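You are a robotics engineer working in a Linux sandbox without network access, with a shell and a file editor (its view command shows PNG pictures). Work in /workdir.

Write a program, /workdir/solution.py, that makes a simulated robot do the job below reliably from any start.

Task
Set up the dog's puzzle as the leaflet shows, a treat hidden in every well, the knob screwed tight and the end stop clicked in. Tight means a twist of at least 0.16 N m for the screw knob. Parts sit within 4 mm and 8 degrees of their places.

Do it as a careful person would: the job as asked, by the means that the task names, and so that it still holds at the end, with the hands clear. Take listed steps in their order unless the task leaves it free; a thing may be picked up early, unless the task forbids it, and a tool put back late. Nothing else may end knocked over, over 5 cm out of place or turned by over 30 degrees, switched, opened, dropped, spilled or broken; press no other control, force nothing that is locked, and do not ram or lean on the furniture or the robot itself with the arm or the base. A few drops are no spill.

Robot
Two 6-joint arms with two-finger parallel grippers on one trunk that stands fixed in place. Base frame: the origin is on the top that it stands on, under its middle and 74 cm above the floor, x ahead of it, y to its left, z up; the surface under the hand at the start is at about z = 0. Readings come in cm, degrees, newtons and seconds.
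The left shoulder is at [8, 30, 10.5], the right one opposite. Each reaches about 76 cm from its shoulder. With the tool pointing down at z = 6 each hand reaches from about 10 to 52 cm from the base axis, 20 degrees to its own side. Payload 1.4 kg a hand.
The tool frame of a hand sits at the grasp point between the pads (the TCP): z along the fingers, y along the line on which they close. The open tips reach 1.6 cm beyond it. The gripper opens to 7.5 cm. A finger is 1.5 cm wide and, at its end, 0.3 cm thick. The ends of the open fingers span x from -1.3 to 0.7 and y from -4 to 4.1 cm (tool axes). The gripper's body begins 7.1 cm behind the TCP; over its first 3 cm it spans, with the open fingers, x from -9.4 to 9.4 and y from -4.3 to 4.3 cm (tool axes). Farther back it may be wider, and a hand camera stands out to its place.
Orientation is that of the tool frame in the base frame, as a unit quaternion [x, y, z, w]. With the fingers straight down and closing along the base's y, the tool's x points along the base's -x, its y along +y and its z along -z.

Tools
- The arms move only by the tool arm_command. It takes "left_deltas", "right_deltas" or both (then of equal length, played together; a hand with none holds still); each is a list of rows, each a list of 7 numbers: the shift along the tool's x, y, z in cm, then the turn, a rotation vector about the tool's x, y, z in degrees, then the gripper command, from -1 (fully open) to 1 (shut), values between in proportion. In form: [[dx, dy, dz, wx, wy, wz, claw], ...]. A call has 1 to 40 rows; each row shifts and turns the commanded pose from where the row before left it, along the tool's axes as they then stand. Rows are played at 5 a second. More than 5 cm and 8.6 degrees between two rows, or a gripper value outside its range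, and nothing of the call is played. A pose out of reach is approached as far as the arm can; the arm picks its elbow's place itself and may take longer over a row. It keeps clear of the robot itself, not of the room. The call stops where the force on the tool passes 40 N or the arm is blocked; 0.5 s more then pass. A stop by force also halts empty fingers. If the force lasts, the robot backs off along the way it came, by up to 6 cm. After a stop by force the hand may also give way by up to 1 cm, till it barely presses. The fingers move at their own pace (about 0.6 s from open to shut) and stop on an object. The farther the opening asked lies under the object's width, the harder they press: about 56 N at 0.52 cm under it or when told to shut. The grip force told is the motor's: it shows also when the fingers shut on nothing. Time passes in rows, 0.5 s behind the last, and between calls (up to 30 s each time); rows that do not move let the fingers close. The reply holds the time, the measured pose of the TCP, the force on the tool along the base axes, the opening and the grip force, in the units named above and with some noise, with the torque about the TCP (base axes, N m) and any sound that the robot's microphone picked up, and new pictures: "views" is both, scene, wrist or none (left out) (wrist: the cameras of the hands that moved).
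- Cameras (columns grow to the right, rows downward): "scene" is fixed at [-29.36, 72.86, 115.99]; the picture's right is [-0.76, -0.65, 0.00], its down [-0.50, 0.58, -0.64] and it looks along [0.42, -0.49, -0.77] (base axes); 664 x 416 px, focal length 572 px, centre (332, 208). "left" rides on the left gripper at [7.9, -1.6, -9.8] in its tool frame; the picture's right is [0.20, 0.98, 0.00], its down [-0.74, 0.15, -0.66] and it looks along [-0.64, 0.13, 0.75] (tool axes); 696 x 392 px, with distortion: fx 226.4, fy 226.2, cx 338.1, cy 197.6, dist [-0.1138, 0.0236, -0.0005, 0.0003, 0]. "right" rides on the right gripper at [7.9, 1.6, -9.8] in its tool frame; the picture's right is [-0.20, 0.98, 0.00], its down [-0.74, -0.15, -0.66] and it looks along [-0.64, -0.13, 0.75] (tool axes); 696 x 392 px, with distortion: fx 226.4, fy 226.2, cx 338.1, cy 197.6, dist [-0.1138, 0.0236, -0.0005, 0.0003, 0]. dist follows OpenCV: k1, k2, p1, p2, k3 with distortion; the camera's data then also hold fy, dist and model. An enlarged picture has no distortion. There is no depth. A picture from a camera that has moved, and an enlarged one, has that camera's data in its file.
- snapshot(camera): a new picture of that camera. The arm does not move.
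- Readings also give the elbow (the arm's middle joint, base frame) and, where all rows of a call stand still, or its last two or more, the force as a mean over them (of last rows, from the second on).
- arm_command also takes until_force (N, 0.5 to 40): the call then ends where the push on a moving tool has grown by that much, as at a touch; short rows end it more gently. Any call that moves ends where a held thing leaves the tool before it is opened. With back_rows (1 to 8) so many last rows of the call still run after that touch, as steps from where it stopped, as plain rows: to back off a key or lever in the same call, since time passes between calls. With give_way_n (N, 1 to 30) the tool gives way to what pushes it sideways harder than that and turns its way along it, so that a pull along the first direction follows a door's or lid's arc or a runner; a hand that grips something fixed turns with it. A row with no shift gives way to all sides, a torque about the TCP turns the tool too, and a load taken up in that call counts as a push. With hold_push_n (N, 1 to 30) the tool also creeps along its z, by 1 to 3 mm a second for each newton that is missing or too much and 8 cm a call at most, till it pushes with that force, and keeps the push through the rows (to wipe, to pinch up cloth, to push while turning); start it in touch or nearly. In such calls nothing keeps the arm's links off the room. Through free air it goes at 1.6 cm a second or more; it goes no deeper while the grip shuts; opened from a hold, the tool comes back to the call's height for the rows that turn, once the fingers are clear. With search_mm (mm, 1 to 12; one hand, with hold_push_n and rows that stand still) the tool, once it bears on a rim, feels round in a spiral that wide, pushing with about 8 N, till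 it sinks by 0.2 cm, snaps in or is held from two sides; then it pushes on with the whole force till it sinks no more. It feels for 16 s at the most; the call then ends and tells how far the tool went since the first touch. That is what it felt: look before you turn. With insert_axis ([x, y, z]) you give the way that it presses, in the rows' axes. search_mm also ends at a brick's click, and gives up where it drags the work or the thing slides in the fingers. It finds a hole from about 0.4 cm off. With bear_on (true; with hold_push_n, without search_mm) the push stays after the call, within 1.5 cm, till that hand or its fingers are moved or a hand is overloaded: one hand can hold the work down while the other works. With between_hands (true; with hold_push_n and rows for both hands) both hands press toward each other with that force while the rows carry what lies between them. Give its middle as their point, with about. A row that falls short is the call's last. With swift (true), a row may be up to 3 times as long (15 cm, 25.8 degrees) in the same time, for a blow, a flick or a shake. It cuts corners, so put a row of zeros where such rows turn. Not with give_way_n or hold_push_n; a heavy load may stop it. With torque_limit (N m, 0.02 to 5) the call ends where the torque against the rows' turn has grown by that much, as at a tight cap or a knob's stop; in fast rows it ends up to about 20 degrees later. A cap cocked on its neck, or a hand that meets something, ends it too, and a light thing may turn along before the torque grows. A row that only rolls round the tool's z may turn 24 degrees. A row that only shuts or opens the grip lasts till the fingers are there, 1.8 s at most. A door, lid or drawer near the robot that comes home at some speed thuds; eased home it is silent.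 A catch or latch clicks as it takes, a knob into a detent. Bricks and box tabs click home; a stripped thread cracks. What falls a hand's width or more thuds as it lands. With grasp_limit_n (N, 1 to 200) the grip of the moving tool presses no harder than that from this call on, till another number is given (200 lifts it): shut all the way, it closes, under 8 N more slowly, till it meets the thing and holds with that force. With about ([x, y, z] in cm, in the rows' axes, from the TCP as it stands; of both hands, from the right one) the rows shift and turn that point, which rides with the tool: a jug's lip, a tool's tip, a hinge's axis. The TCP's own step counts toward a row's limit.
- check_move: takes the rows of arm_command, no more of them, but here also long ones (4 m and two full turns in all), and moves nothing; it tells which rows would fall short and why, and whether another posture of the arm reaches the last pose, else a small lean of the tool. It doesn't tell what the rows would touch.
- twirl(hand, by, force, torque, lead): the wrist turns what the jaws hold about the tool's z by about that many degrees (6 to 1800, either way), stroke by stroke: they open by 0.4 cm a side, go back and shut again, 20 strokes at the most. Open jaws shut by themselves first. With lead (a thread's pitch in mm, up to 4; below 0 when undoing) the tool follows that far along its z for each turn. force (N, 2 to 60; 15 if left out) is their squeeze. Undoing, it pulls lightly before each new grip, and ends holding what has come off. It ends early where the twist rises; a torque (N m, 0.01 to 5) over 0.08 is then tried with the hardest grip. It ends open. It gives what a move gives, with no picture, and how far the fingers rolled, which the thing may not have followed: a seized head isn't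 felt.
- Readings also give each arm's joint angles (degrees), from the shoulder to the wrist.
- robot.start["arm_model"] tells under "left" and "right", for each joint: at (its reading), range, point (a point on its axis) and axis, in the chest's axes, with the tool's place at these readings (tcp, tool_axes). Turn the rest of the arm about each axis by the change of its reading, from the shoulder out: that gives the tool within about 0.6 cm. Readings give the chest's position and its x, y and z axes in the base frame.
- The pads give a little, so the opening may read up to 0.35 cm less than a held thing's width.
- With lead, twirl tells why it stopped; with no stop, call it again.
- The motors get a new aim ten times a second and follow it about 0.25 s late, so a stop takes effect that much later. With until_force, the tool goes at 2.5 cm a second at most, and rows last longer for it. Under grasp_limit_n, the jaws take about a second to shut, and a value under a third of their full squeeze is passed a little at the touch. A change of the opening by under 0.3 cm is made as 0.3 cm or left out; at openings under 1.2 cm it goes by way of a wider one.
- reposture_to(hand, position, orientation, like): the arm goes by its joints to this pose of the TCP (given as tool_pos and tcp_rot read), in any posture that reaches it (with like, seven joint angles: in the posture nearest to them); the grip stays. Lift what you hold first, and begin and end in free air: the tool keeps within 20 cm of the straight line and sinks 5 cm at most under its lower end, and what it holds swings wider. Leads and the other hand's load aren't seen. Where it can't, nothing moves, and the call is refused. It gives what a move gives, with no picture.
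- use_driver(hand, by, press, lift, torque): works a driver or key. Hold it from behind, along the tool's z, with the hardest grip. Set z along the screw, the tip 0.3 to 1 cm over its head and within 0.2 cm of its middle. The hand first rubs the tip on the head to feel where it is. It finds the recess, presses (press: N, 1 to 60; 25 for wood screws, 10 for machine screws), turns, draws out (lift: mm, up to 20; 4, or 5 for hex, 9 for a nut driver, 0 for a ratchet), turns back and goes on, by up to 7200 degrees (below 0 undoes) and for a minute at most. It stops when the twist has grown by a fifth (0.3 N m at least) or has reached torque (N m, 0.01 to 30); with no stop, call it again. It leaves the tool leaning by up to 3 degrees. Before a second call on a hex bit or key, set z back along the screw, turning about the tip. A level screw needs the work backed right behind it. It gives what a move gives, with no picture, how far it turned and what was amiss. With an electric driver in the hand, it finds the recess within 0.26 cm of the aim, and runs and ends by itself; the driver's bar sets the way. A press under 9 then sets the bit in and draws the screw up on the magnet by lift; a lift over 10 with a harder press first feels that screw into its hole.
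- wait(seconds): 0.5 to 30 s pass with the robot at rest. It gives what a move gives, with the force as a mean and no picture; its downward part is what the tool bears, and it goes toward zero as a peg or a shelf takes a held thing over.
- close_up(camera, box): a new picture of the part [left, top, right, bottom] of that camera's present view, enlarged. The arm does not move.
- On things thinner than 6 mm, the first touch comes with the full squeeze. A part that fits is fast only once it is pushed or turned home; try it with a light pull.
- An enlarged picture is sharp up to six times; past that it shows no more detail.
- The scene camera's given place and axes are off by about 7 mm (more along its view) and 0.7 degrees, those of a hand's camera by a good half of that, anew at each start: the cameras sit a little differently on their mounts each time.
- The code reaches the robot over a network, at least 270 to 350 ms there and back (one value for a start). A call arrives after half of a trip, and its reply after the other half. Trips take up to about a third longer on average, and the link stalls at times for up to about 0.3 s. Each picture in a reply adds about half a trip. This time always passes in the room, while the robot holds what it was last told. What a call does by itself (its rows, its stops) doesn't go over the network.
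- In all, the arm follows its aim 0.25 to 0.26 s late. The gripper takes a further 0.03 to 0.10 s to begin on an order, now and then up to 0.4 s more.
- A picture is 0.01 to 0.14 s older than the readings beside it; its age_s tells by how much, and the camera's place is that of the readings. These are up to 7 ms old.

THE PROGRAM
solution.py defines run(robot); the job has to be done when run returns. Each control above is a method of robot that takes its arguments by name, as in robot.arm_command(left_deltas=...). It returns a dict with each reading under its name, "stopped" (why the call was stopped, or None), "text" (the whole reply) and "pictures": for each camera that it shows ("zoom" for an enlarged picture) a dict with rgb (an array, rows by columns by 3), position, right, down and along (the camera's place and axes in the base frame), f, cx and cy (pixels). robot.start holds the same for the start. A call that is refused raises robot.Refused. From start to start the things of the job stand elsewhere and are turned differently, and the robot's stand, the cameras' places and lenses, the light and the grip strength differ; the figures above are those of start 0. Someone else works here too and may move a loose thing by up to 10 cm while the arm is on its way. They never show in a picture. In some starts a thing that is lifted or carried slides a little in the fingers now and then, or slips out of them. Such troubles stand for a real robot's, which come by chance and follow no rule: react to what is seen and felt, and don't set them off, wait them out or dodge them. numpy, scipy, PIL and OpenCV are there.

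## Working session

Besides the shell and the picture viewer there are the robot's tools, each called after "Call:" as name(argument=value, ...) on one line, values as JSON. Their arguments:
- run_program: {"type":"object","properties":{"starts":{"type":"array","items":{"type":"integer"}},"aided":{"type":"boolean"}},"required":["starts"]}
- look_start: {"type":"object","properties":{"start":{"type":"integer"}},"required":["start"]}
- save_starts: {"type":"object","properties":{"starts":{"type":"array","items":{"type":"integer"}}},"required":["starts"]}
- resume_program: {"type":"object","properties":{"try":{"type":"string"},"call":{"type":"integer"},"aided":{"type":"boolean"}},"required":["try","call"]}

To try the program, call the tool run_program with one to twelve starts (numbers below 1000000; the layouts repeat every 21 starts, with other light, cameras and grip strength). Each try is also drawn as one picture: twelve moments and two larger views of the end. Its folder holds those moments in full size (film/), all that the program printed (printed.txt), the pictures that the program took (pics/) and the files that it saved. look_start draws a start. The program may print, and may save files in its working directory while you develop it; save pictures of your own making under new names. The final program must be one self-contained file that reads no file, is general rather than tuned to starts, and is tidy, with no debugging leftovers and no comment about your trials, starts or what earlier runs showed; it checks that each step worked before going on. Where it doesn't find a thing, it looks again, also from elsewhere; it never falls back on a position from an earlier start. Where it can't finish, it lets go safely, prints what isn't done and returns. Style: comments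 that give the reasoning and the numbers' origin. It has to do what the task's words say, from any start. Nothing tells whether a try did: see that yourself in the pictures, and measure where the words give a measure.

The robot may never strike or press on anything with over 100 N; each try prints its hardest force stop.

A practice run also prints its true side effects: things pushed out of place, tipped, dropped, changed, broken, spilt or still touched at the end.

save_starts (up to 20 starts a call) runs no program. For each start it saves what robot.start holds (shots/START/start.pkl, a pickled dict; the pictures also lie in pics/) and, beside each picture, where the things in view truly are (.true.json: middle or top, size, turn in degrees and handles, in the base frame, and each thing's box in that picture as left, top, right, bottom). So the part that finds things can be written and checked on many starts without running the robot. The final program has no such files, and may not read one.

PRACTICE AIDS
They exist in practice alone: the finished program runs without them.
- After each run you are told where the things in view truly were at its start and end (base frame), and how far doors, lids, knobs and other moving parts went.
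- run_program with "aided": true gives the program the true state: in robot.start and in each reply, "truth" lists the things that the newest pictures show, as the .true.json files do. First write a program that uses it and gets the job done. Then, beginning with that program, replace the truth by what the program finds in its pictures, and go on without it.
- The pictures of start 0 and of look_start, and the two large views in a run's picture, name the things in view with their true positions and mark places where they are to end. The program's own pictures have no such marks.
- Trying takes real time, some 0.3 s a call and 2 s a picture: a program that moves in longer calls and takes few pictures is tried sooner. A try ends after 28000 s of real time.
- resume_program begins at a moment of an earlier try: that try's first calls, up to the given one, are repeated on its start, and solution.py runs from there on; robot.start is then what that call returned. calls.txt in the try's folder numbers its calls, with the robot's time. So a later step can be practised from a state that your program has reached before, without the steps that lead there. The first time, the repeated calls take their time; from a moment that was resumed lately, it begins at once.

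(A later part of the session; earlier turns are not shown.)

```bash
cd /workdir && ls runs/031_start47/pics | tail -14; cat src/d_arm.py
```

```text
661_zoom.json
661_zoom.png
663_left.json
663_left.png
664_zoom.json
664_zoom.png
665_left.json
665_left.png
666_zoom.json
666_zoom.png
667_left.json
667_left.png
668_zoom.json
668_zoom.png

# ---------------------------------------------------------------------------
# The arms: their kinematics, where they truly are, and how to move them.
# ---------------------------------------------------------------------------

class Linkage:
    """Closed-form kinematics from robot.start['arm_model']. The joints are, alike for both arms:
    swing about z, shoulder, elbow and wrist pitch, wrist yaw, and roll."""

    def __init__(self, start, name):
        model = start['arm_model'][name]
        self.sign = -1 if name == 'left' else 1
        points = np.array(model['point']) + start['chest position']
        q = self.from_readings(model['at'])
        self.base = np.r_[points[0, :2], points[1, 2]]
        local = (points - self.base) @ rz(q[0])
        self.stem = local[1, 0]
        self.upper, self.fore = norm(local[3] - local[1]), norm(local[4] - local[3])
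        self.bend = bearing((local[4] - local[3])[::-2]) - q[1] - q[2]
        self.wrist = (local[5] - local[4]) @ ry(q[1:4].sum())[:, 2]
        self.tip = np.zeros(3)
        self.tip = apply(inv(self.tool(q)), np.array(model['tcp']) + start['chest position'])
        ends = np.array([self.from_readings(end) for end in np.array(model['range']).T])
        self.low, self.high = ends.min(0), ends.max(0)

    def from_readings(self, j):
        return np.array([self.sign * j[0], j[1], j[3], j[4], self.sign * (j[5] - 90), self.sign * j[6]])

    def chain(self, q):
        """The joints' places and axes, and the tool's pose."""
        R = rz(q[0])
        shoulder = self.base + R[:, 0] * self.stem
        elbow = shoulder + R @ ry(q[1])[:, 2] * self.upper
        wrist = elbow + R @ ry(q[1] + q[2] + self.bend)[:, 2] * self.fore
        pitched = R @ ry(q[1] + q[2] + q[3])
        hub = wrist + pitched[:, 2] * self.wrist
        hand = pitched @ rx(q[4]) @ rz(q[5])
        return (np.array([self.base, shoulder, elbow, wrist, hub, hub]),
                np.array([R[:, 2], R[:, 1], R[:, 1], R[:, 1], pitched[:, 0], hand[:, 2]]),
                pose(hand, hub + hand @ self.tip))

    def tool(self, q):
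        return self.chain(q)[2]

    def joints(self, T):
        """The elbow-up posture for a tool pose, whatever the joints' limits; None if too far."""
        hub = T[:3, 3] - T[:3, :3] @ self.tip - self.base
        swing = bearing(hub)
        R = rz(swing).T @ T[:3, :3]
        pitch = np.degrees(np.arctan2(R[0, 2], R[2, 2])) % 360
        v = rz(swing).T @ hub - ry(pitch)[:, 2] * self.wrist - [self.stem, 0, 0]
        c = (v @ v - self.upper ** 2 - self.fore ** 2) / (2 * self.upper * self.fore)
        if abs(c) > 1:
            return None
        fold = np.arccos(c)
        shoulder = bearing(v[::-2]) - bearing([self.upper + self.fore * c, self.fore * np.sin(fold)])
        elbow = np.degrees(fold) - self.bend
        return np.array([swing, shoulder, elbow, pitch - shoulder - elbow,
                         np.degrees(np.arcsin(-R[1, 2])), bearing(R[1, 1::-1])])

    def weight_torques(self, q):
        """N m about each joint, from rough masses (kg) of the links and the hand."""
        places, axes, T = self.chain(q)
        centres = np.array([places[1:3].mean(0), places[2:4].mean(0), places[3:5].mean(0),
                            apply(T, [-3.5, 0, -10])])
        masses = np.array([1.5, 1.0, 0.5, 1.0]) * (np.arange(4) >= np.array([0, 0, 1, 2, 3, 3])[:, None])
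        lever = masses @ centres - masses.sum(1)[:, None] * places
        return 0.098 * (lever[:, 0] * axes[:, 1] - lever[:, 1] * axes[:, 0])


class Calibration:
    """A Kalman filter over the board's place and each arm's reading errors.

    An arm's true pose is its read one with: an offset at each joint, flex under the arm's weight,
    backlash against the last motion, a base that stands a little off, and a local rest that fades
    as the arm moves on. The camera's mount error comes on top. Every view of the board measures
    their sum, and every view of the fingers the mount."""

    OFFSET, FLEX, LASH, BASE, LOCAL, MOUNT = (slice(6 * i, 6 * i + 6) for i in range(6))
    MEAN = np.array([[0, .4, 0, 0, 0, 0], [0, .04, .07, .5, .6, .6], [-.15, -.04, 0, -.02, -.02, -.05],
                     [0] * 6, [0] * 6, [0] * 6]).ravel()
    SIGMA = np.array([[.6, .7, .7, 2, 2, 2], [1e-3, .03, .05, .3, .5, .6], [.04] * 6,
                      [.7, .7, .4, .6, .9, .3], [.03, .03, .03, .07, .07, .07], [.35] * 3 + [.4] * 3]).ravel()

    def __init__(self):
        self.x = np.r_[np.zeros(3), self.MEAN, self.MEAN]
        self.P = spread(1, 1, 1, *self.SIGMA, *self.SIGMA)

    @staticmethod
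    def span(arm):
        first = 3 if arm.name == 'left' else 39
        return slice(first, first + 36)

    @property
    def board(self):
        return pose(rz(self.x[2]), [*self.x[:2], 0])

    def reset_board(self, x, y, yaw, sigma):
        self.x[:3] = x, y, yaw
        self.P[:3] = self.P[:, :3] = 0
        self.P[:3, :3] = spread(sigma, sigma, 1.5 * sigma)

    def fade(self, arm, travel):
        k = np.arange(len(self.x))[self.span(arm)][self.LOCAL]
        keep = np.exp(-travel / 25)
        self.x[k] *= keep
        self.P[k] *= keep
        self.P[:, k] *= keep
        self.P[k, k] += (1 - keep ** 2) * self.SIGMA[self.LOCAL] ** 2

    def chain(self, arm, q, sense):
        x, link = self.x[self.span(arm)], arm.link
        places, axes, T = link.chain(q + x[self.OFFSET] + x[self.FLEX] * link.weight_torques(q)
                                     + x[self.LASH] * sense)
        stand = shift(*link.base) @ from_step(x[self.BASE]) @ shift(*-link.base)
        return apply(stand, places), axes @ stand[:3, :3].T, stand @ T @ from_step(x[self.LOCAL])

    def mount(self, arm):
        return arm.mount @ from_step(self.x[self.span(arm)][self.MOUNT])

    def camera(self, arm, q, sense):
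        """The camera's true pose, and its step (in its own frame) for a step of each unknown."""
        places, axes, T = self.chain(arm, q, sense)
        C = T @ self.mount(arm)
        back = adjoint(inv(C))
        turns = back @ np.r_[np.radians(np.cross(places, axes)).T, axes.T]
        H = np.zeros((6, len(self.x)))
        H[:, self.span(arm)] = np.c_[turns, turns * arm.link.weight_torques(q), turns * sense,
                                     back @ adjoint(shift(*arm.link.base)), back @ adjoint(T), np.eye(6)]
        return C, H

    def board_seen(self, arm, q, sense):
        """The board's pose in the camera's frame, and its steps likewise."""
        C, H = self.camera(arm, q, sense)
        H = -adjoint(inv(self.board) @ C) @ H
        H[:2, :2], H[5, 2] = rz(-self.x[2])[:2, :2], 1
        return inv(C) @ self.board, H

    def fingers_seen(self, arm):
        """The tool's pose in the camera's frame, and its steps likewise."""
        H = np.zeros((6, len(self.x)))
        H[:, self.span(arm)][:, self.MOUNT] = -adjoint(self.mount(arm))
        return inv(self.mount(arm)), H

    def surprise(self, predict, fit):
        """The squared Mahalanobis distance of a fit from what was expected."""
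        T, H = predict()
        miss = to_step(inv(T) @ fit.T)
        return miss @ np.linalg.solve(np.eye(6) + fit.information @ H @ self.P @ H.T, fit.information @ miss)

    def update(self, predict, fit):
        """Take in a fit of what `predict` gives; iterated, as the first errors are degrees."""
        x0 = self.x.copy()
        for _ in range(3):
            T, H = predict()
            gain = self.P @ H.T @ np.linalg.solve(np.eye(6) + fit.information @ H @ self.P @ H.T,
                                                  fit.information)
            self.x = x0 + gain @ (to_step(inv(T) @ fit.T) + H @ (self.x - x0))
        self.P = self.P - gain @ H @ self.P
        self.P = (self.P + self.P.T) / 2


def upright(position, yaw, lean=0.0, toward=None):
    """A tool pose with the fingers down and the camera looking toward the bearing `yaw`;
    `lean` tips the fingers toward the bearing `toward`."""
    toward = yaw if toward is None else toward
    return pose(rz(toward) @ ry(-lean) @ rz(yaw - toward) @ ry(180), position)


class Arm:
    """One arm. `q` is its posture as read and `aim` the posture that it is commanded to."""

    OPEN = 7.5
    # Friction leaves each joint short of its command by about this much (degrees).
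    FRICTION = np.array([0.12, 0.48, 0.42, 0.32, 0.26, 0.24])
    # Beyond that, each gives a degree to this much torque (N m); both are from the arm's readings.
    STIFFNESS = np.array([1.4, 1.4, 1.4, 0.17, 0.17, 0.13])

    def __init__(self, robot, name, calibration):
        self.robot, self.name, self.calibration = robot, name, calibration
        self.link = Linkage(robot.start, name)
        self.q = self.link.joints(self.read_pose(robot.start))
        self.aim, self.doubt = self.q.copy(), 0.5
        self.sense = np.zeros(6)
        self.claw, self.gap = -1.0, self.OPEN
        self.held, self.heard = None, ''
        self.trail = []   # the postures by which it has travelled to where it is
        self.reply = robot.start
        self.lens = View(robot.start['pictures'][name])
        self.mounts = []
        self.take(robot.start)

    def read_pose(self, reply):
        return pose(Rotation.from_quat(reply[self.name + '_tcp_rot']).as_matrix(), reply[self.name + '_tool_pos'])

    def take(self, reply):
        """Note a reply's readings."""
        read = self.read_pose(reply)
        q = self.link.joints(read)
        if q is None:
            q = self.link.from_readings(reply[self.name + '_joint angles'])
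        moved = q - self.q
        # The gears' play is taken up within about 0.3 degrees.
        self.sense = np.clip(self.sense + np.sign(moved) * np.maximum(np.abs(moved) - 0.05, 0) / 0.15, -1, 1)
        self.calibration.fade(self, np.abs(moved).max())
        self.q, self.reply, self.gap = q, reply, reply[self.name + '_finger_gap']
        self.heard += str(reply.get('heard') or '')
        if self.name in (reply.get('pictures') or {}) and len(self.mounts) < 12:
            self.mounts.append(inv(read) @ View(reply['pictures'][self.name], self.lens.white).told)
            self.mount = self.mounts[0] @ from_step(np.mean([to_step(inv(self.mounts[0]) @ M)
                                                             for M in self.mounts], 0))
        return moved

    def tool(self, q=None):
        """Where the tool truly is, now or at the readings q."""
        return self.calibration.chain(self, self.q if q is None else q, self.sense)[2]

    def solve(self, T, margin=2.0):
        """The readings at which the tool truly has the pose T; None beyond the joints' limits."""
        want = q = self.link.joints(T)
        for _ in range(2):
            if q is None or (q < self.link.low - 6).any() or (q > self.link.high + 6).any():
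                return None
            got = self.link.joints(self.tool(q))
            q = None if got is None else q + want - got
        if q is None or (q < self.link.low + margin).any() or (q > self.link.high - margin).any():
            return None
        return q

    def command(self, rows, **options):
        reply = self.robot.arm_command(**{self.name + '_deltas': rows}, **options)
        return reply, self.take(reply)

    def still(self, count=1):
        return [[0.0] * 6 + [self.claw]] * count

    def lose_aim(self):
        """After a stop the robot takes the measured pose for its command."""
        self.aim, self.doubt = self.q.copy(), 1.0

    def follow(self, postures, rest=1, free=True, **options):
        """One row for each posture. Each joint is led by its friction, so that it arrives.
        Returns why the arm stopped, or None."""
        aims, last = [self.aim], self.q
        for q in postures:
            step, aim = q - last, aims[-1]
            led = q + self.FRICTION * np.sign(step)
            # A joint that need not move keeps its command, short of what would drag it off.
            kept = np.clip(aim + step, q - 1.3 * self.FRICTION, q + 1.3 * self.FRICTION)
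            led = np.where(np.abs(step) > 0.04, led, kept)
            led = np.clip(led, self.link.low + 0.3, self.link.high - 0.3)
            delta = to_step(inv(self.link.tool(aim)) @ self.link.tool(led))
            parts = int(max(norm(delta[:3]) / 4.7, norm(delta[3:]) / 8.2)) + 1
            aims += [aim + (led - aim) * (k + 1) / parts for k in range(parts)]
            last = q
        poses = [self.link.tool(aim) for aim in aims]
        rows = [[*map(float, to_step(inv(a) @ b)), self.claw] for a, b in zip(poses, poses[1:])] + self.still(rest)
        views, before = options.pop('views', None), self.q
        for first in range(0, len(rows), 40):
            extra = {'views': views} if views and first + 40 >= len(rows) else {}
            reply, _ = self.command(rows[first:first + 40], **options, **extra)
            short = next((text for key, text in reply.items() if 'out of reach' in key), None)
            if reply['stopped'] or (short and free):
                self.lose_aim()
            elif short:
                # The call has ended at the row that fell short, and what it pressed stays pressed.
                row = first + int(re.findall(r'\d+', short + ' 1')[0])
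                self.aim, self.doubt = aims[min(row, len(aims)) - 1], 1.0
            if reply['stopped'] or short:
                return reply['stopped'] or short
        self.aim = aim = aims[-1]
        if len(postures) > 1:
            ending = postures[-1] - postures[max(len(postures) - 3, 0)]
            self.sense = np.where(np.abs(ending) > 0.5, np.sign(ending), self.sense)
        if free:
            # Where a joint was driven, it rests one friction short of the true command.
            driven = np.abs(aim - last) > 0.9 * self.FRICTION
            driven &= np.abs(last - before) > 0.04
            self.aim = aim + driven * self.doubt * (self.q - last)
            self.doubt = max(0.6 * self.doubt, 0.6)
        return None

    def bearing_down(self, q, force):
        """The command that makes the pads press straight down from the posture q. The wrist is so soft
        that a deeper aim would tilt the tool, so each joint is led by just its share of the torque."""
        places, axes, T = self.link.chain(q)
        torques = (axes * np.cross((apply(T, PADS) - places) / 100, [0, 0, -force])).sum(1)
        return q + torques / self.STIFFNESS

    def press(self, q, force):
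        return self.follow(between(self.aim, self.bearing_down(q, force), 0.7), rest=3, free=False)

    @property
    def twist(self):
        """The torque (N m) against a clockwise turn of the upright tool; 0.08 of it can be friction."""
        return self.reply[self.name + '_torque'][2]

    def line(self, T, step=2.0):
        """Postures along the straight way to the true pose T; None if it leaves the arm's reach."""
        start = self.tool()
        delta = to_step(inv(start) @ T)
        n = int(max(norm(delta[:3]) / step, norm(delta[3:]) / 5)) + 1
        postures = [self.solve(start @ from_step(delta * (k + 1) / n), 0.8) for k in range(n)]
        return None if any(q is None for q in postures) else postures

    def grip(self, gap, force=None):
        self.claw = self.claw_for(gap)
        for _ in range(3):
            if not self.command(self.still(2), **({'grasp_limit_n': force} if force else {}))[0]['stopped']:
                break
            self.lose_aim()   # a stop halts the fingers too

    def claw_for(self, gap):
        return float(np.clip(1 - 2 * gap / self.OPEN, -1, 1))

    def view(self, picture=None):
        """A picture of the hand's camera; a new one if none is given."""
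        picture = picture or self.robot.snapshot(camera=self.name)['pictures'][self.name]
        view = View(picture, self.lens.white)
        view.arm, view.sense, view.gap = self, self.sense, self.gap
        view.q = self.link.joints(view.told @ inv(self.mount))
        return self.locate(view)

    def locate(self, view):
        """Give a view the camera's true pose, as well as it is known by now."""
        view.mount = self.calibration.mount(self)
        view.pose = self.calibration.camera(self, view.q, view.sense)[0]
        view.blocked = [apply(inv(view.mount), piece) for piece in fingers(view.gap) + hand_body(view.gap)]
        return view

    def close_up(self, points, pad=12):
        """An enlarged picture of these points; past six times it would show no more."""
        uv = self.lens.pixels(apply(inv(self.tool() @ self.calibration.mount(self)), points))
        size = self.lens.size
        half = size / 2 * np.clip(((np.ptp(uv, axis=0) + 2 * pad) / size).max(), 1 / 6, 0.9)
        middle = np.clip((uv.min(0) + uv.max(0)) / 2, half, size - 1 - half)
        box = [int(round(v)) for v in (*middle - half, *middle + half)]
        return self.view(self.robot.close_up(camera=self.name, box=box)['pictures']['zoom'])

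    def find_fingers(self, view):
        """Learn how the camera sits on its mount from the outline of the fingers."""
        def edges_of(T):
            edges = outline(fingers(view.gap), T, 'dark', 0.1)
            return edges[edges.point[:, 2] > -4]

        T, H = self.calibration.fingers_seen(self)
        prior = H @ self.calibration.P @ H.T + spread(*[0.03] * 6)
        fit = fit_pose(view, edges_of, T, prior, coarse_pose(view, edges_of, T, prior))
        if fit.share > 0.6:
            # The wedge is only modelled to about 0.03 cm and 0.4 degrees.
            doubt = spread(0.03, 0.02, 0.03, 0.4, 0.4, 0.4)
            fit.information = np.linalg.solve(np.eye(6) + fit.information @ doubt, fit.information)
            self.calibration.update(lambda: self.calibration.fingers_seen(self), fit)
        return fit.share > 0.6

    def outline(self, gap):
        return hand_skin(round(gap, 1), round(self.mount[1, 3], 1))

    def skin(self, q, gap):
        """Points on the fingers, on the rest of the hand, and on the wrist and forearm."""
        places, axes, T = self.calibration.chain(self, q, self.sense)
        tips, body = self.outline(gap)
        # The wrist's yaw motor sticks out 10.5 cm ahead; it and the forearm are 7 cm thick.
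        spine = np.array(between(places[4] + 9 * axes[4], places[4], 2) + between(places[3], places[2], 3))
        links = (spine[:, None] + 3.5 * np.array([axes[3], -axes[3], [0, 0, -1]])).reshape(-1, 3)
        nose = places[4] + 10.5 * axes[4] + 3.5 * np.array([axes[3], -axes[3], T[:3, 2]])
        return apply(T, tips), apply(T, body), np.vstack([links, nose])


@cache
def hand_skin(gap, camera_y):
    def lines(corners, step):
        return [p for a, b in itertools.combinations(corners, 2) for p in [a] + between(a, b, step)]

    def thinned(points, step):
        points = np.array(points)
        return points[np.unique(np.round(points / step), axis=0, return_index=True)[1]]

    tips = [p for piece in fingers(gap) for p in lines(piece, 0.4)]
    # The camera is a 2.4 cm cube on a stalk that comes from the wrist.
    camera = np.array([8.6, camera_y, -10.7])
    body = [p for piece in hand_body(gap) for p in lines(piece, 1.0)]
    body += lines(camera + block(*[(-1.5, 1.5)] * 3), 1.0) + between(camera, np.array([-1.0, 0, -15]), 1.0)
    return np.vstack([thinned(tips, 0.5), *fingers(gap)]), thinned(body, 1.4)
```

```bash
cd /workdir && cat src/f_plan.py; cat tools/build_resume.sh; cat tools/rerun.py; cat exp/rec.py; cat exp/trace.py
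```

```text
# ---------------------------------------------------------------------------
# Planning: which hand takes a part and how, and the way there.
# ---------------------------------------------------------------------------

# Grasps differ in yaw and in lean about the closing line, which leaves the pads upright.
# 18 degrees divide both the knob's flats and a half turn. Leaning out adds 19 cm of reach,
# and it keeps the gripper's body off the mast where a part lies at its foot.
YAWS = np.arange(0, 360, 18)
LEANS = (0, 12, 22, 30, 39, 46, -15, -30)
SLACK = 1.8   # the fingers open this much wider than what they take


def grasp_pose(part, yaw, lean):
    """The tool's pose in a part's frame: the pads' middle on its axis, the tips at their height."""
    T = upright((0, 0, 0), yaw, lean)
    pad = apply(T, PADS)
    lowest = apply(T, [[FINGER[0][1], 0, TIP], [FINGER_FRONT, 0, TIP]])[:, 2].min()
    return shift(-pad[0], -pad[1], part.tips - lowest) @ T


def rise_over(thing, T):
    """How far over the grasp T the hand waits, with the tips well above the thing."""
    return apply(thing.pose, thing.part.corners)[:, 2].max() - apply(T, [0, 0, TIP])[2] + 1.8


def folded(costs, part):
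    """The costs of placing a part by each grasp, turned whichever way it looks the same."""
    steps = int(part.period // YAWS[1]) or 1
    return np.min([np.roll(costs, k, -1) for k in range(0, len(YAWS), steps)], 0)


@dataclass
class Plan:
    cost: float
    arm: Arm = None
    grasp: np.ndarray = None    # the tool in the part's frame
    width: float = 0            # between the pads
    halfway: np.ndarray = None  # where the part is set down for a new grasp, if it has to be


class Planner:
    # The cost of a stance by the widest margin of the height map that it keeps.
    CROWDING = (6.0, 2.0, 0.4, 0.0)

    def __init__(self, world, arms):
        self.world, self.arms = world, arms
        self.active = arms[0]   # the other one is folded away
        self.shunned = []       # tool poses near which something has gone wrong
        self.barred = []        # arms and postures at which a travel was halted

    def other(self, arm):
        return self.arms[arm is self.arms[0]]

    def off_the_arms(self, arm, q, gap):
        """The hand's room toward the robot itself. The robot's guard goes by the readings, and halts
        the hand 4 to 5.3 cm from the axes of its column and upper arm, and up to 4.7 cm from the
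        base's axis. A folded arm takes up 9 cm."""
        (foot, shoulder, elbow, *_), _, T = arm.link.chain(q)
        points = apply(T, np.vstack(arm.outline(gap)))
        axes = [(foot * [1, 1, 0], shoulder), (shoulder, elbow), (np.zeros(3), np.array([0, 0, 20.0]))]
        own = min(off_line(points, a, b) for a, b in axes)
        return min(own - 4, norm(points[:, :2] - self.other(arm).link.base[:2]).min() - 9)

    def cost(self, arm, T, gap, heights, rise, spare=3, force=0):
        """How awkward a tool pose is; infinite if it or the pose `rise` above it can't be had with
        `spare` degrees left in each joint, or if the robot's guard wouldn't let it press down with
        that force. What is clear of a height map stays so on the way up."""
        q = arm.solve(T, spare)
        high = None if q is None else arm.solve(shift(z=rise) @ T, spare)
        if high is None:
            return np.inf
        postures = np.array([q, high] + ([arm.bearing_down(q, force)] if force else []))
        margin = np.min([postures - arm.link.low, arm.link.high - postures])
        room = min(self.off_the_arms(arm, posture, gap) for posture in postures)
        if room < 0.28 * spare or margin < 1:
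            return np.inf
        tips, body, links = arm.skin(q, gap)
        short = 0
        if tips[:, 2].min() < TOP and self.world.on_board(T[:3, 3]):
            # The height map is too coarse for the wells. A treat must get 0.7 cm below the rim.
            short = self.world.shortfall(T, gap)
            tips[:, 2] = np.maximum(tips[:, 2], LIP_TOP)
        bulk = np.vstack([body, links])
        levels = [k for k in range(4) if heights.room(tips, k) > -0.05 and heights.room(bulk, min(k + 1, 3)) > 0.8]
        if not levels or short > 0.9:
            return np.inf
        steps = [to_step(inv(S) @ T) for S in self.shunned]
        troubles = sum(norm(step[:3]) < 7 and norm(step[3:]) < 25 for step in steps)
        return (self.CROWDING[levels[-1]] + (5 / margin) ** 2 + (q[4] / 30) ** 2 + (q[5] / 90) ** 2
                + 6 * max(1.7 - room, 0) ** 2 + 3 * short + 3 * troubles)

    def costs(self, part, P, heights, rise=None, wanted=True, force=0):
        """The cost of each arm, lean and yaw for taking up a part at the pose P or, with a `rise`
        to come down from, for putting it there."""
        costs = np.full((2, len(LEANS), len(YAWS)), np.inf)
        gap = part.width + (part.let_go if rise else SLACK)
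        rise = rise or part.height - part.tips + 1.8
        for a, l, y in np.argwhere(np.broadcast_to(wanted & (YAWS % (part.flats or 1) == 0), costs.shape)):
            T = P @ grasp_pose(part, YAWS[y], LEANS[l])
            costs[a, l, y] = self.cost(self.arms[a], T, gap, heights, rise, force=force) + (LEANS[l] / 25) ** 2
        return costs

    def stations(self, goal):
        """The poses that a held part has to take on the board, and how far it hovers above them."""
        poses = [shift(z=max(-goal.press, 0)) @ goal.entry]
        if goal.part is KNOB:
            poses += [goal.pose @ pose(rz(-KNOB.flats))]   # the wrist needs room for a stroke
        return [self.world.board @ P for P in poses], goal.hover - poses[0][2, 3]

    def goal_costs(self, goal):
        heights, part, costs = self.world.heights(), goal.part, 0
        poses, rise = self.stations(goal)
        for P in poses:
            costs = np.maximum(costs, self.costs(part, P, heights, rise, costs < np.inf, goal.force))
        if part is KNOB:
            costs[:, 1:] = np.inf   # it is screwed about the tool's own axis
        return folded(costs, part)

    @staticmethod
    def change(arm, T):
        """How much the hand would have to turn to the pose T, from 0 to 1."""
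        return min(norm(to_step(inv(arm.tool()) @ T)[3:]) / 20, 1)

    def pick_costs(self, thing, loyalty=0.5):
        """The costs of taking a thing up; `loyalty` is added for leaving the arm's present posture."""
        part = thing.part
        # One that only leans is gripped across the way that it leans.
        wanted = (YAWS % 180 == 90) & (lean_of(thing.pose) < 50) if thing.fallen else True
        costs = self.costs(part, thing.pose, self.world.heights(thing), wanted=wanted)
        for a, l, y in np.argwhere(costs < np.inf):
            T = thing.pose @ grasp_pose(part, YAWS[y], LEANS[l])
            costs[a, l, y] += loyalty * self.change(self.arms[a], T)
        return costs

    def choose(self, part, costs, halfway=None, extra=0.0):
        a, l, y = np.unravel_index(costs.argmin(), costs.shape)
        return Plan(costs.min() + extra, self.arms[a], grasp_pose(part, YAWS[y], LEANS[l]), part.width, halfway)

    def free_spots(self, thing, arms):
        """Bare places on the table, the handiest for these arms first."""
        heights = self.world.heights(thing).widened[1][::2, ::2]
        free = ((heights < 0.3) & self.world.bare).astype(np.uint8)
        room = cv2.distanceTransform(free, cv2.DIST_L2, 5) * COARSE.cell - thing.part.radius
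        points = COARSE.points
        reaches = [norm(points[..., :2] - arm.link.base[:2]) for arm in arms]
        rank = sum(((reach - 30) / 10) ** 4 for reach in reaches) - np.minimum(room, 4)
        rank[(room < 0.7) | (points[..., 0] < 5) | (np.abs(points[..., 1]) > 55)] = np.inf
        while rank.min() < 40:
            spot = points.reshape(-1, 3)[rank.argmin()]
            rank[norm(points - spot) < 5] = np.inf
            yield spot

    def plan(self, thing, placing, loyalty):
        """The best grasp for a thing, given the costs of placing it. If no grasp serves well at both
        ends, it is set down on the way, to be taken afresh by either hand."""
        part, picking = thing.part, self.pick_costs(thing, loyalty)
        if picking.min() == np.inf:
            return self.rescue(thing, loyalty)
        best = self.choose(part, picking + placing)
        if best.cost < picking.min() + placing.min() + 8 or placing.min() == np.inf:
            return best
        arms = [self.arms[costs.min((1, 2)).argmin()] for costs in (picking, placing)]
        heights = self.world.heights(thing)
        wanted = ((picking < np.inf) | (placing < np.inf)).any(-1, keepdims=True)
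        allowed = np.where(YAWS % (part.flats or 1) == 0, 0, np.inf)
        for count, spot in enumerate(self.free_spots(thing, arms)):
            # Each yaw in the room is rated once, as the part's round twin would be.
            there = self.costs(replace(part, flats=0), shift(*spot), heights, wanted=wanted)
            for k, yaw in enumerate(YAWS):
                by_grasp = np.roll(there, -k, -1) + allowed
                plan = self.choose(part, picking + by_grasp, pose(rz(yaw), spot), (by_grasp + placing).min() + 3)
                best = min(best, plan, key=lambda p: p.cost)
            if count >= (2 if best.cost < 25 else 8):
                break
        return best

    def resting_place(self, arm, thing, grasp, gap, R, spots):
        """The cost and the pose for setting a thing down on one of these spots, tilted by R. If it stays
        tilted, its top should point to the arm, as the hand leans farthest outward."""
        heights, rest = self.world.heights(thing), thing.part.resting(R)
        stays = lean_of(rest) > thing.part.rights + 1

        def rating(P):
            outward = P[:2, 2] @ unit(P[:2, 3] - arm.link.base[:2])
            return self.cost(arm, shift(z=0.4) @ P @ grasp, gap, heights, 2.1, 2) + 4 * stays * (1 + outward), P

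        return min((rating(pose(rz(yaw), spot) @ rest) for spot in spots for yaw in YAWS),
                   key=lambda choice: choice[0], default=(np.inf, None))

    def rescue(self, thing, loyalty):
        """A plan for a thing that has fallen over or can't be had by a usual grasp. It is taken
        across its x axis, and turned up about that as far as the hand can lean: from 50 degrees
        one way to 40 the other. Failing that, it is laid down in a handier place."""
        part, heights, best = thing.part, self.world.heights(thing), Plan(np.inf)
        now = lean_of(thing.pose)
        tilts = [(tilt, 3 * tilt / (part.rights + 1)) for tilt in np.linspace(0, part.rights, 3) if tilt <= now]
        tilts += [(tilt, 20 + tilt / 3) for tilt in part.tumbles if tilt < now + 20]
        for arm, (height, width) in itertools.product(self.arms, part.holds):
            spots, tips = list(itertools.islice(self.free_spots(thing, [arm]), 3)), hand_skin(width + 0.4, 0)[0]
            # The tips go down nearly to the floor, or stay above the tray's rim.
            for side, lean, clear in itertools.product((90, 270), range(-36, 50, 4), (0.25, 0.6)):
                T = upright(apply(thing.pose, [0, 0, height]), yaw_of(thing.pose) + side, lean) @ shift(*-PADS)
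                T = shift(z=max(thing.footing[2, 3] + clear - apply(T, tips)[:, 2].min(), 0)) @ T
                cost = self.cost(arm, T, width + SLACK, heights, rise_over(thing, T))
                cost += (lean / 35) ** 2 + width / 2 + clear + loyalty * self.change(arm, T)
                descent = np.vstack([apply(shift(z=z) @ T, tips) for z in (-0.1, 0.5, 1, 2)])
                if cost >= best.cost or any(inside(descent, piece).any() for piece in thing.pieces()):
                    continue
                grasp = inv(thing.pose) @ T
                for tilt, more in tilts:
                    if cost + more < best.cost and lean_of(pose(rx(tilt)) @ grasp) > 120:
                        placing, P = self.resting_place(arm, thing, grasp, width + 1, rx(tilt), spots)
                        best = min(best, Plan(cost + more + placing, arm, grasp, width, P), key=lambda p: p.cost)
        return best

    def best_turn(self, arm, goal):
        """The handiest turn of the held part among those that look the same, and its cost.
        A grasp never comes out quite as planned, so it is granted a little more than a plan."""
        heights, gap, (poses, rise) = self.world.heights(), arm.gap + goal.part.let_go, self.stations(goal)
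        turns = [pose(rz(yaw)) for yaw in np.arange(0, 360, goal.part.period or 9)]
        tools = [[shift(z=0.5) @ P @ turn @ inv(arm.held.pose) for P in poses] for turn in turns]
        costs = [max(self.cost(arm, T, gap, heights, rise - 0.5, 1.2, goal.force) for T in these) for these in tools]
        return turns[int(np.argmin(costs))], min(costs)

    def pusher(self, part, start, end):
        """The arm for pushing a slide by its knob from one place along the channel to another, and
        the pose of its shut fingers in the slide's frame. Their flat side pushes best, then their
        straight front edge; their slanting back would press the slide down."""
        heights, best = self.world.heights(), (np.inf, None, None)
        for yaw, lean in itertools.product(YAWS, LEANS):
            T = shift(z=0.15) @ grasp_pose(part, yaw, lean)
            blade = apply(T, hand_skin(0, 0)[0])
            blade = blade[blade[:, 2] < part.height - 0.2]
            leading = blade[blade[:, 0] < blade[:, 0].min() + 0.6].mean(0)
            T = shift(part.width / 2 - blade[:, 0].min(), -leading[1]) @ T
            awkward = min(abs(wrap(yaw - 90, 180)) / 20, 2) ** 2 + 5 * (abs(yaw - 180) < 60) + (lean / 20) ** 2
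            for arm in self.arms:
                cost = 0
                for x in np.linspace(start, end, 6):
                    if cost + awkward < best[0]:
                        cost = max(cost, self.cost(arm, self.world.board @ shift(x, CHANNEL_Y, TOP) @ T, 0, heights, 3))
                best = min(best, (cost + awkward + (arm is not self.active), arm, T), key=lambda choice: choice[0])
        return best[1:]

    def viewpoint(self, spot):
        """The arm and posture for a look at a spot from above."""
        heights, best = self.world.heights(), (np.inf, None, None)
        for arm, short, lean, roll in itertools.product(self.arms, (2, 7, 12, -5), (0, 20), (0, -60, 60)):
            yaw = bearing(spot - arm.link.base[:2]) + roll
            T = upright([*spot - short * rz(yaw)[:2, 0], 12], yaw, lean)
            cost = self.cost(arm, T, arm.gap, heights, 1) + abs(short - 2) / 2 + (arm is not self.active)
            best = min(best, (cost, arm, arm.solve(T)), key=lambda choice: choice[0])
        return best[1:]

    @staticmethod
    def load(arm, q):
        return apply(arm.tool(q) @ arm.held.pose, arm.held.part.corners[::3]) if arm.held else np.zeros((0, 3))

    def points(self, arm, q):
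        """The hand with its load, and the links behind it."""
        tips, body, links = arm.skin(q, arm.gap)
        return np.vstack([tips, body, self.load(arm, q)]), links

    def raised(self, arm, q, height):
        """Postures from q straight up, till all of the hand is at that height. Where the arm is
        stretched too far for that, it swings up about its shoulder."""
        postures, T = [q], arm.tool(q)
        rise = height - self.points(arm, q)[0][:, 2].min()
        for z in between(np.zeros(1), np.array([rise]), 2.0) if rise > 0.1 else ():
            q = arm.solve(shift(z=z[0]) @ T, 1)
            if q is None:
                now = arm.tool(postures[-1])[:3, 3]
                swing = np.degrees((T[2, 3] + z[0] - now[2]) / norm((now - arm.link.base)[:2]))
                q = postures[-1] - swing * np.eye(6)[1]
            postures.append(q)
        return postures

    @staticmethod
    def tucked(arm, azimuth, reach=24, roll=0, lean=0):
        """The hand drawn in and high up, where it can swing over everything on the table."""
        spot = arm.link.base * [1, 1, 0] + rz(azimuth) @ [reach, 0, 15]
        return arm.link.joints(upright(spot, azimuth + roll, lean, azimuth))

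    def wander(self, arm, start, goal, clear):
        """A way between two postures where no plain one will do: from both ends, straight stretches
        are grown toward random postures until they meet. None if they don't."""
        rng, trees = np.random.default_rng(0), ([[start]], [[goal]])
        low, high = sorted([start[0], goal[0]])
        for _ in range(200):
            via = self.tucked(arm, *rng.uniform([low - 15, 14, -100, -20], [high + 15, 34, 100, 20]))
            met = True
            for tree in trees:
                way = min(tree, key=lambda way: norm(way[-1] - via))
                stretch = between(way[-1], via.clip(arm.link.low + 3, arm.link.high - 3), 5)
                free = list(itertools.takewhile(clear, stretch))
                tree.append(way + free + free[-1:])
                met &= len(free) == len(stretch)
            if met:
                return trees[0][-1] + trees[1][-1][::-1]
        return None

    def route(self, arm, goal):
        """Postures that lead up, across and down to the posture `goal`; None if there is no way.
        The arm trails its command, so it pauses at the corners."""
        heights, columns = self.world.heights(), np.array([one.link.base[:2] for one in self.arms])

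        def clear(q, level):
            hand, links = self.points(arm, q)
            # A load, which the robot's guard doesn't know of, keeps off the 5 cm thick columns too.
            return (heights.room(np.vstack([hand, links]), level) > 0.3 * level
                    and self.off_the_arms(arm, q, arm.gap) > 0.5 * level - 0.3
                    and norm(self.load(arm, q)[:, None, :2] - columns).min(initial=9) > 5.8
                    and not any(one is arm and np.abs(q - halt).max() < 8 for one, halt in self.barred))

        # Every loose part is lower than 4.7 cm, so a hand at 5.8 also clears one that was moved.
        ups, downs = ([self.raised(arm, q, height) for height in (5.8, 9.2, 12.5)] for q in (arm.q, goal))
        first, last = self.tucked(arm, arm.q[0]), self.tucked(arm, goal[0])
        detours = ([], [self.tucked(arm, (arm.q[0] + goal[0]) / 2)], [first], [last], [first, last])
        for level, vias, (up, down) in itertools.product((3, 2), detours, zip(ups, downs)):
            corners = [up[-1], *vias, down[-1]]
            across = [q for a, b in zip(corners, corners[1:]) for q in between(a, b, 5)]
            if all(clear(q, level) for q in across):
                return up[1:] + up[1:][-1:] + across + (down[::-1] if len(down) > 1 else [])
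        # One of the ends is in a tight place. The margins widen with the distance from them.
        up, down = (max(lifts[::-1], key=lambda lift: clear(lift[-1], 1)) for lifts in (ups, downs))
        for widest in (3, 1):
            def roomy(q):
                return clear(q, min(widest, 1 + int(np.abs(q - [up[-1], down[-1]]).max(1).min() / 15)))

            across = between(up[-1], down[-1], 5)
            across = across if all(map(roomy, across)) else self.wander(arm, up[-1], down[-1], roomy)
            if across:
                return up[1:] + up[-1:] + across + down[::-1]
        return None
#!/bin/bash
# build_resume.sh RUN CALL
cd /workdir
PYTHONPATH=tools:tmp:$PYTHONPATH python3 - $1 $2 <<'P'
from rerun import *
import io,base64,zlib
job=job_at(sys.argv[1],int(sys.argv[2]))
for a in job.arms:
    a.lens.rgb=a.lens.rgb[:2,:2]; a.reply={k:v for k,v in a.reply.items() if k not in('pictures','truth')}; a.lens.__dict__.pop('free',None)
b=io.BytesIO(); P(b).dump(job)
open('/workdir/tmp/jobdata.py','w').write('_JOB=%r\n'%base64.b64encode(zlib.compress(b.getvalue())).decode())
P
tools/build.sh exp/trace.py tmp/jobdata.py exp/resume.py; ls -la solution.py
"""rerun.py RUN CALL: replays a run's replies through the job up to a call; pickles the job to tmp/job_RUN_CALL.pkl"""
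from dev import *
import pickle
class Stop(BaseException): pass
class Fake:
    class Refused(Exception): pass
    def __init__(s, run, upto):
        s.L=[e for e in load(run) if e[0]!='note']; s.i=0; s.upto=upto; s.start=s.fix(s.L[0][2])
    def fix(s,r): return dict(r,pictures={k:unpack(p) for k,p in (r.get('pictures') or {}).items()})
    def __getattr__(s,n):
        if n.startswith('__'): raise AttributeError(n)
        def g(**k):
            s.i+=1
            if s.i>s.upto or s.i>=len(s.L): raise Stop()
            name,kk,r=s.L[s.i]
            if name!=n: print('DIVERGED at',s.i,n,name); raise Stop()
            return s.fix(r)
        return g
class P(pickle.Pickler):
    def persistent_id(s,o):
        if isinstance(o,Part): 
            for i,p in enumerate(PARTS):
                if o is p: return ('part',i)
        if isinstance(o,Goal): return ('goal',GOALS.index(o))
        if isinstance(o,Fake): return ('robot',0)
class U(pickle.Unpickler):
    def persistent_load(s,k): return {'part':PARTS,'goal':GOALS,'robot':[None]}[k[0]][k[1]]
def job_at(run,call):
    import os
    f='/workdir/tmp/job_%s_%d.pkl'%(run,call)
    if os.path.exists(f): return U(open(f,'rb')).load()
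    job=Job(Fake(run,call))
    try:
        job.begin()
        for g in GOALS: job.finish(g)
    except (Stop,Setback) as e: print('ended',repr(e),job.robot.i)
    P(open(f,'wb')).dump(job); return job
if __name__=='__main__': job_at(sys.argv[1],int(sys.argv[2]))
import pickle, cv2
PARTS = [TREAT, *STOPPERS.values(), *SLIDES.values(), END_STOP, SPACER, DISC, KNOB, PEG]
class Rec:
    """development only: records every call and reply"""
    def __init__(s, robot):
        s.r = robot; s.start = robot.start; s.Refused = robot.Refused; s.log = [('start', {}, s._pack(robot.start))]
    def _pack(s, r):
        if not isinstance(r, dict): return r
        d = dict(r)
        if d.get('pictures'):
            d['pictures'] = {k: {**{a: b for a, b in p.items() if a != 'rgb'}, 'png': cv2.imencode('.png', p['rgb'])[1].tobytes()} for k, p in d['pictures'].items()}
        return d
    def __getattr__(s, n):
        f = getattr(s.r, n)
        def g(**k):
            r = f(**k); s.log.append((n, k, s._pack(r))); return r
        return g
    def note(s, tag, **k):
        s.log.append(('note', dict(k, tag=tag), None))
    def save(s):
        pickle.dump(s.log, open('log.pkl', 'wb'))

# ---- development only: tracing by monkeypatch ----
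import time as _time, traceback as _tb, os as _os
np.set_printoptions(suppress=True, linewidth=200, precision=2)
_LOG = open('dbg.txt', 'w'); _ST = {'n': 0, 'R': None, 'job': None, 'img': 0}
def _now():
    L = _ST['R'].log if _ST['R'] else []
    t = next((r['time'] for n, k, r in L[::-1] if r and 'time' in r), 0)
    return '[%d %.0f]' % (sum(n != 'note' for n, k, r in L) - 1, t)
def log(*a): print(_now(), *a, file=_LOG, flush=True)
def _wrap(owner, name, after=None, before=None):
    f = getattr(owner, name) if owner else globals()[name]
    def g(*a, **k):
        if before: before(*a, **k)
        r = f(*a, **k)
        if after: after(r, *a, **k)
        return r
    if owner: setattr(owner, name, g)
    else: globals()[name] = g
def _truth(part, P):
    for n, k, r in _ST['R'].log[::-1]:
        if r and r.get('truth'):
            c = [t for t in r['truth'] if part.name in t['name'] and 'centre' in t]
            if not c: return None
            m = apply(P, [0, 0, part.height / 2]); t = min(c, key=lambda t: norm(m - t['centre']))
            return (m - t['centre']).round(2), round(float(wrap(yaw_of(P) - t['yaw'], part.period)), 1) if part.period else 0, t['tilt']
def _pic(view, edges, T, tag, more=None):
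    im = np.ascontiguousarray(view.rgb.astype(np.uint8))
    for e, t, c in [(edges, T, (255, 0, 255))] + (more or []):
        for u in view.pixels(apply(t, e.point)): cv2.circle(im, (int(u[0] + .5), int(u[1] + .5)), 1, c, -1)
    cv2.putText(im, _now() + tag, (4, 14), 0, .5, (255, 0, 0), 1)
    _os.makedirs('dbg', exist_ok=True); _ST['img'] += 1
    cv2.imwrite('dbg/%03d.jpg' % _ST['img'], im[..., ::-1], [cv2.IMWRITE_JPEG_QUALITY, 85]); return _ST['img']
def _after_measure(fit, view, part, P, prior, gap=None):
    n = _pic(view, part_edges(view, part, fit.T, gap), fit.T, ' %s %.2f' % (part.name, fit.share))
    if view.arm: _ST['R'].note('measure', part=PARTS.index(part), P=P, prior=prior, gap=gap, pose=view.pose, mount=view.mount, vgap=view.gap, white=view.white, T=fit.T, n=n, sunk=bool(view.sunk), board=_ST['job'].world.board)
    log('    measure #%d' % n, part.name, '%d/%d' % (fit.count, fit.expected), 'step', to_step(inv(P) @ view.pose @ fit.T), 'z %.2f' % (view.pose @ fit.T)[2, 3], 'vs truth', _truth(part, view.pose @ fit.T))
_wrap(None, 'measure', _after_measure)
_wrap(None, 'blend', lambda r, view, fit, P, prior: _ST.update(miss=np.abs(to_step(inv(P) @ r[0]))) or log('    blend', to_step(inv(P) @ r[0]), 'surprise %.1f' % r[1]))
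def _before_update(cal, predict, fit):
    log('    update %d/%d surprise %.1f' % (fit.count, fit.expected, cal.surprise(predict, fit)), to_step(inv(predict()[0]) @ fit.T))
_wrap(Calibration, 'update', before=_before_update)
_wrap(World, 'see_board', lambda r, w, v: None if r else log('    see_board', r))
_wrap(World, 'search_board', lambda r, w, v, d: log('  search_board', r, w.calibration.x[:3]))
def _things(job):
    w = job.world; log('board', w.calibration.x[:3])
    for t in sorted(w.loose, key=lambda t: t.part.name): log('   loose', t.part.name, t.pose[:3, 3].round(1), '%.0f q%.2f d%.0f' % (yaw_of(t.pose), t.quality, t.distance), 'lean %.0f' % lean_of(t.pose), 'TALL' * int(w.tall()[COARSE.index(t.middle)]))
    h = w.heights().widened[0]; _os.makedirs('dbg', exist_ok=True); _ST['img'] += 1
    im = cv2.applyColorMap(np.clip(np.sqrt(h) * 70, 0, 255).astype(np.uint8), cv2.COLORMAP_JET)
    im[cv2.resize((~w.bare).astype(np.uint8), h.shape[::-1], interpolation=0) * (h == 0) > 0] = 90
    cv2.imwrite('dbg/%03d.jpg' % _ST['img'], im[::-1, ::-1]); log('map #%d' % _ST['img'])
_wrap(Job, 'begin', lambda r, job: _things(job))
_wrap(Planner, 'plan', lambda p, pl, thing, placing, *a: log('  plan', thing.part.name, thing.pose[:3, 3].round(1), 'tilt %.0f' % lean_of(thing.pose), p.arm and (p.arm.name, 'cost %.1f lean %.0f' % (p.cost, -np.degrees(np.arcsin((thing.pose @ p.grasp)[2, 0])))), None if p.halfway is None else (p.halfway[:2, 3], round(lean_of(p.halfway)))))
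_wrap(Job, 'finish', before=lambda job, goal: log('GOAL', goal.name))
_wrap(Job, 'align', lambda r, job, arm, T, within: log('    align', (arm.tool() - T)[:3, 3]))
def _force(arm): return np.array(arm.reply.get(arm.name + '_mean force', arm.reply[arm.name + '_contact_force'])).round(0)
_wrap(Job, 'sink', lambda r, job, arm, P, foot: log('    sink to %.2f got %.2f' % (foot, r), 'off', (job.held_pose(arm) - P)[:2, 3], 'F', _force(arm), 'gap', arm.gap))
_wrap(Job, 'shows_seated', lambda r, job, goal: log('    SEAT', goal.name, r, _ST.get('miss')))
_wrap(Job, 'pass_rim', lambda r, job, arm, P, rim, misses, press: log('    RIM', arm.held.part.name, rim, 'missed', len(misses), *misses[-5:], 'IN' if r is not None else 'out', (job.held_pose(arm) - P)[:2, 3] @ job.world.board[:2, :2]))
_wrap(Planner, 'pusher', lambda r, pl, part, a, b: log('  pusher', r[0] and (r[0].name, round(yaw_of(r[1] @ pose(ry(180)))), round(180 - lean_of(r[1])))))
def _followed(r, arm, postures, **k):
    if r or k.get('until_force') or k.get('rest') == 3: log('    FOLLOW', k, 'tool', apply(inv(_ST['job'].world.board), arm.tool()[:3, 3]), _force(arm), (r or '')[:150])
_wrap(Arm, 'follow', _followed)
_wrap(Arm, 'press', lambda r, arm, q, force: log('    press', force, 'F', _force(arm), 'moved', (arm.tool() - arm.tool(q))[:3, 3], r))
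_wrap(Job, 'release', before=lambda job, arm: log('    release at', apply(inv(job.world.board), job.held_pose(arm)[:3, 3]), _force(arm)))
_wrap(Arm, 'grip', lambda r, arm, *a, **k: log('    grip', a, 'gap', arm.gap, 'force', arm.reply[arm.name + '_grasp_force']))
def _said(r, arm, reply):
    keys = set(reply) | {'pictures'}
    extra = [l for l in reply.get('text', '').split('\n') if l.strip() and l.split(':')[0].strip() not in keys and not l.startswith('stops so')]
    odd = {k: v for k, v in reply.items() if ('out of reach' in k or not k.startswith(('left', 'right', 'chest'))) and k not in ('time', 'text', 'pictures', 'truth', 'arm_model', 'stops so far') and v}
    if extra or odd: log('    SAID', odd, ' | '.join(extra)[:500])
_wrap(Arm, 'take', _said)
_t0 = Job.tighten
def _tighten(arm, postures):
    r = _t0(arm, postures); log('    tighten', r, 'twist', arm.twist, 'lag %.1f' % (arm.aim[5] - arm.q[5]), 'gap', arm.gap); return r
Job.tighten = staticmethod(_tighten)
_wrap(Planner, 'viewpoint', lambda r, pl, spot: log('  viewpoint', spot, r[0] and r[0].name))
_wrap(Job, 'recover', before=lambda job: log('  recover', job.planner.active.name, job.planner.active.gap, job.planner.active.held and job.planner.active.held.part.name))
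_wrap(Setback, '__init__', before=lambda s, *a: log('SETBACK', *a))
_wrap(Job, '__init__', lambda r, job, robot: _ST.update(job=job))
_su = Job.set_up
def _set_up(job):
    try: _su(job)
    except Setback: raise
    except Exception: log(_tb.format_exc()); raise
Job.set_up = _set_up
_run = run
def run(robot):
    R = _ST['R'] = Rec(robot); t0 = _time.process_time()
    try: _run(R)
    except Exception: log(_tb.format_exc()); print(_tb.format_exc()[-300:])
    log('END cpu %.0f' % (_time.process_time() - t0)); R.save()
```

```bash
cd /workdir && python - <<'P'
import cv2,glob,numpy as np
fs=sorted(glob.glob('runs/031_start47/pics/*.png'))[-12:]
ims=[]
for f in fs:
    im=cv2.resize(cv2.imread(f),(464,261)); cv2.putText(im,f.split('/')[-1],(4,14),0,.5,(0,0,255),1); ims.append(im)
cv2.imwrite('tmp/m47.png',np.vstack([np.hstack(ims[i:i+3]) for i in range(0,12,3)]))
P
cat > solution.py <<'P'
def run(robot):
    s = robot.start
    for k in ('left_tool_pos', 'left_tcp_rot', 'left_joint angles', 'left_finger_gap', 'left_torque', 'left_contact_force', 'stopped'):
        print(k, s.get(k))
    print(s.get('arm_model', {}).get('left', {}).get('range'))
    print(s['text'][-600:])
P
```

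```text
(no output)
```

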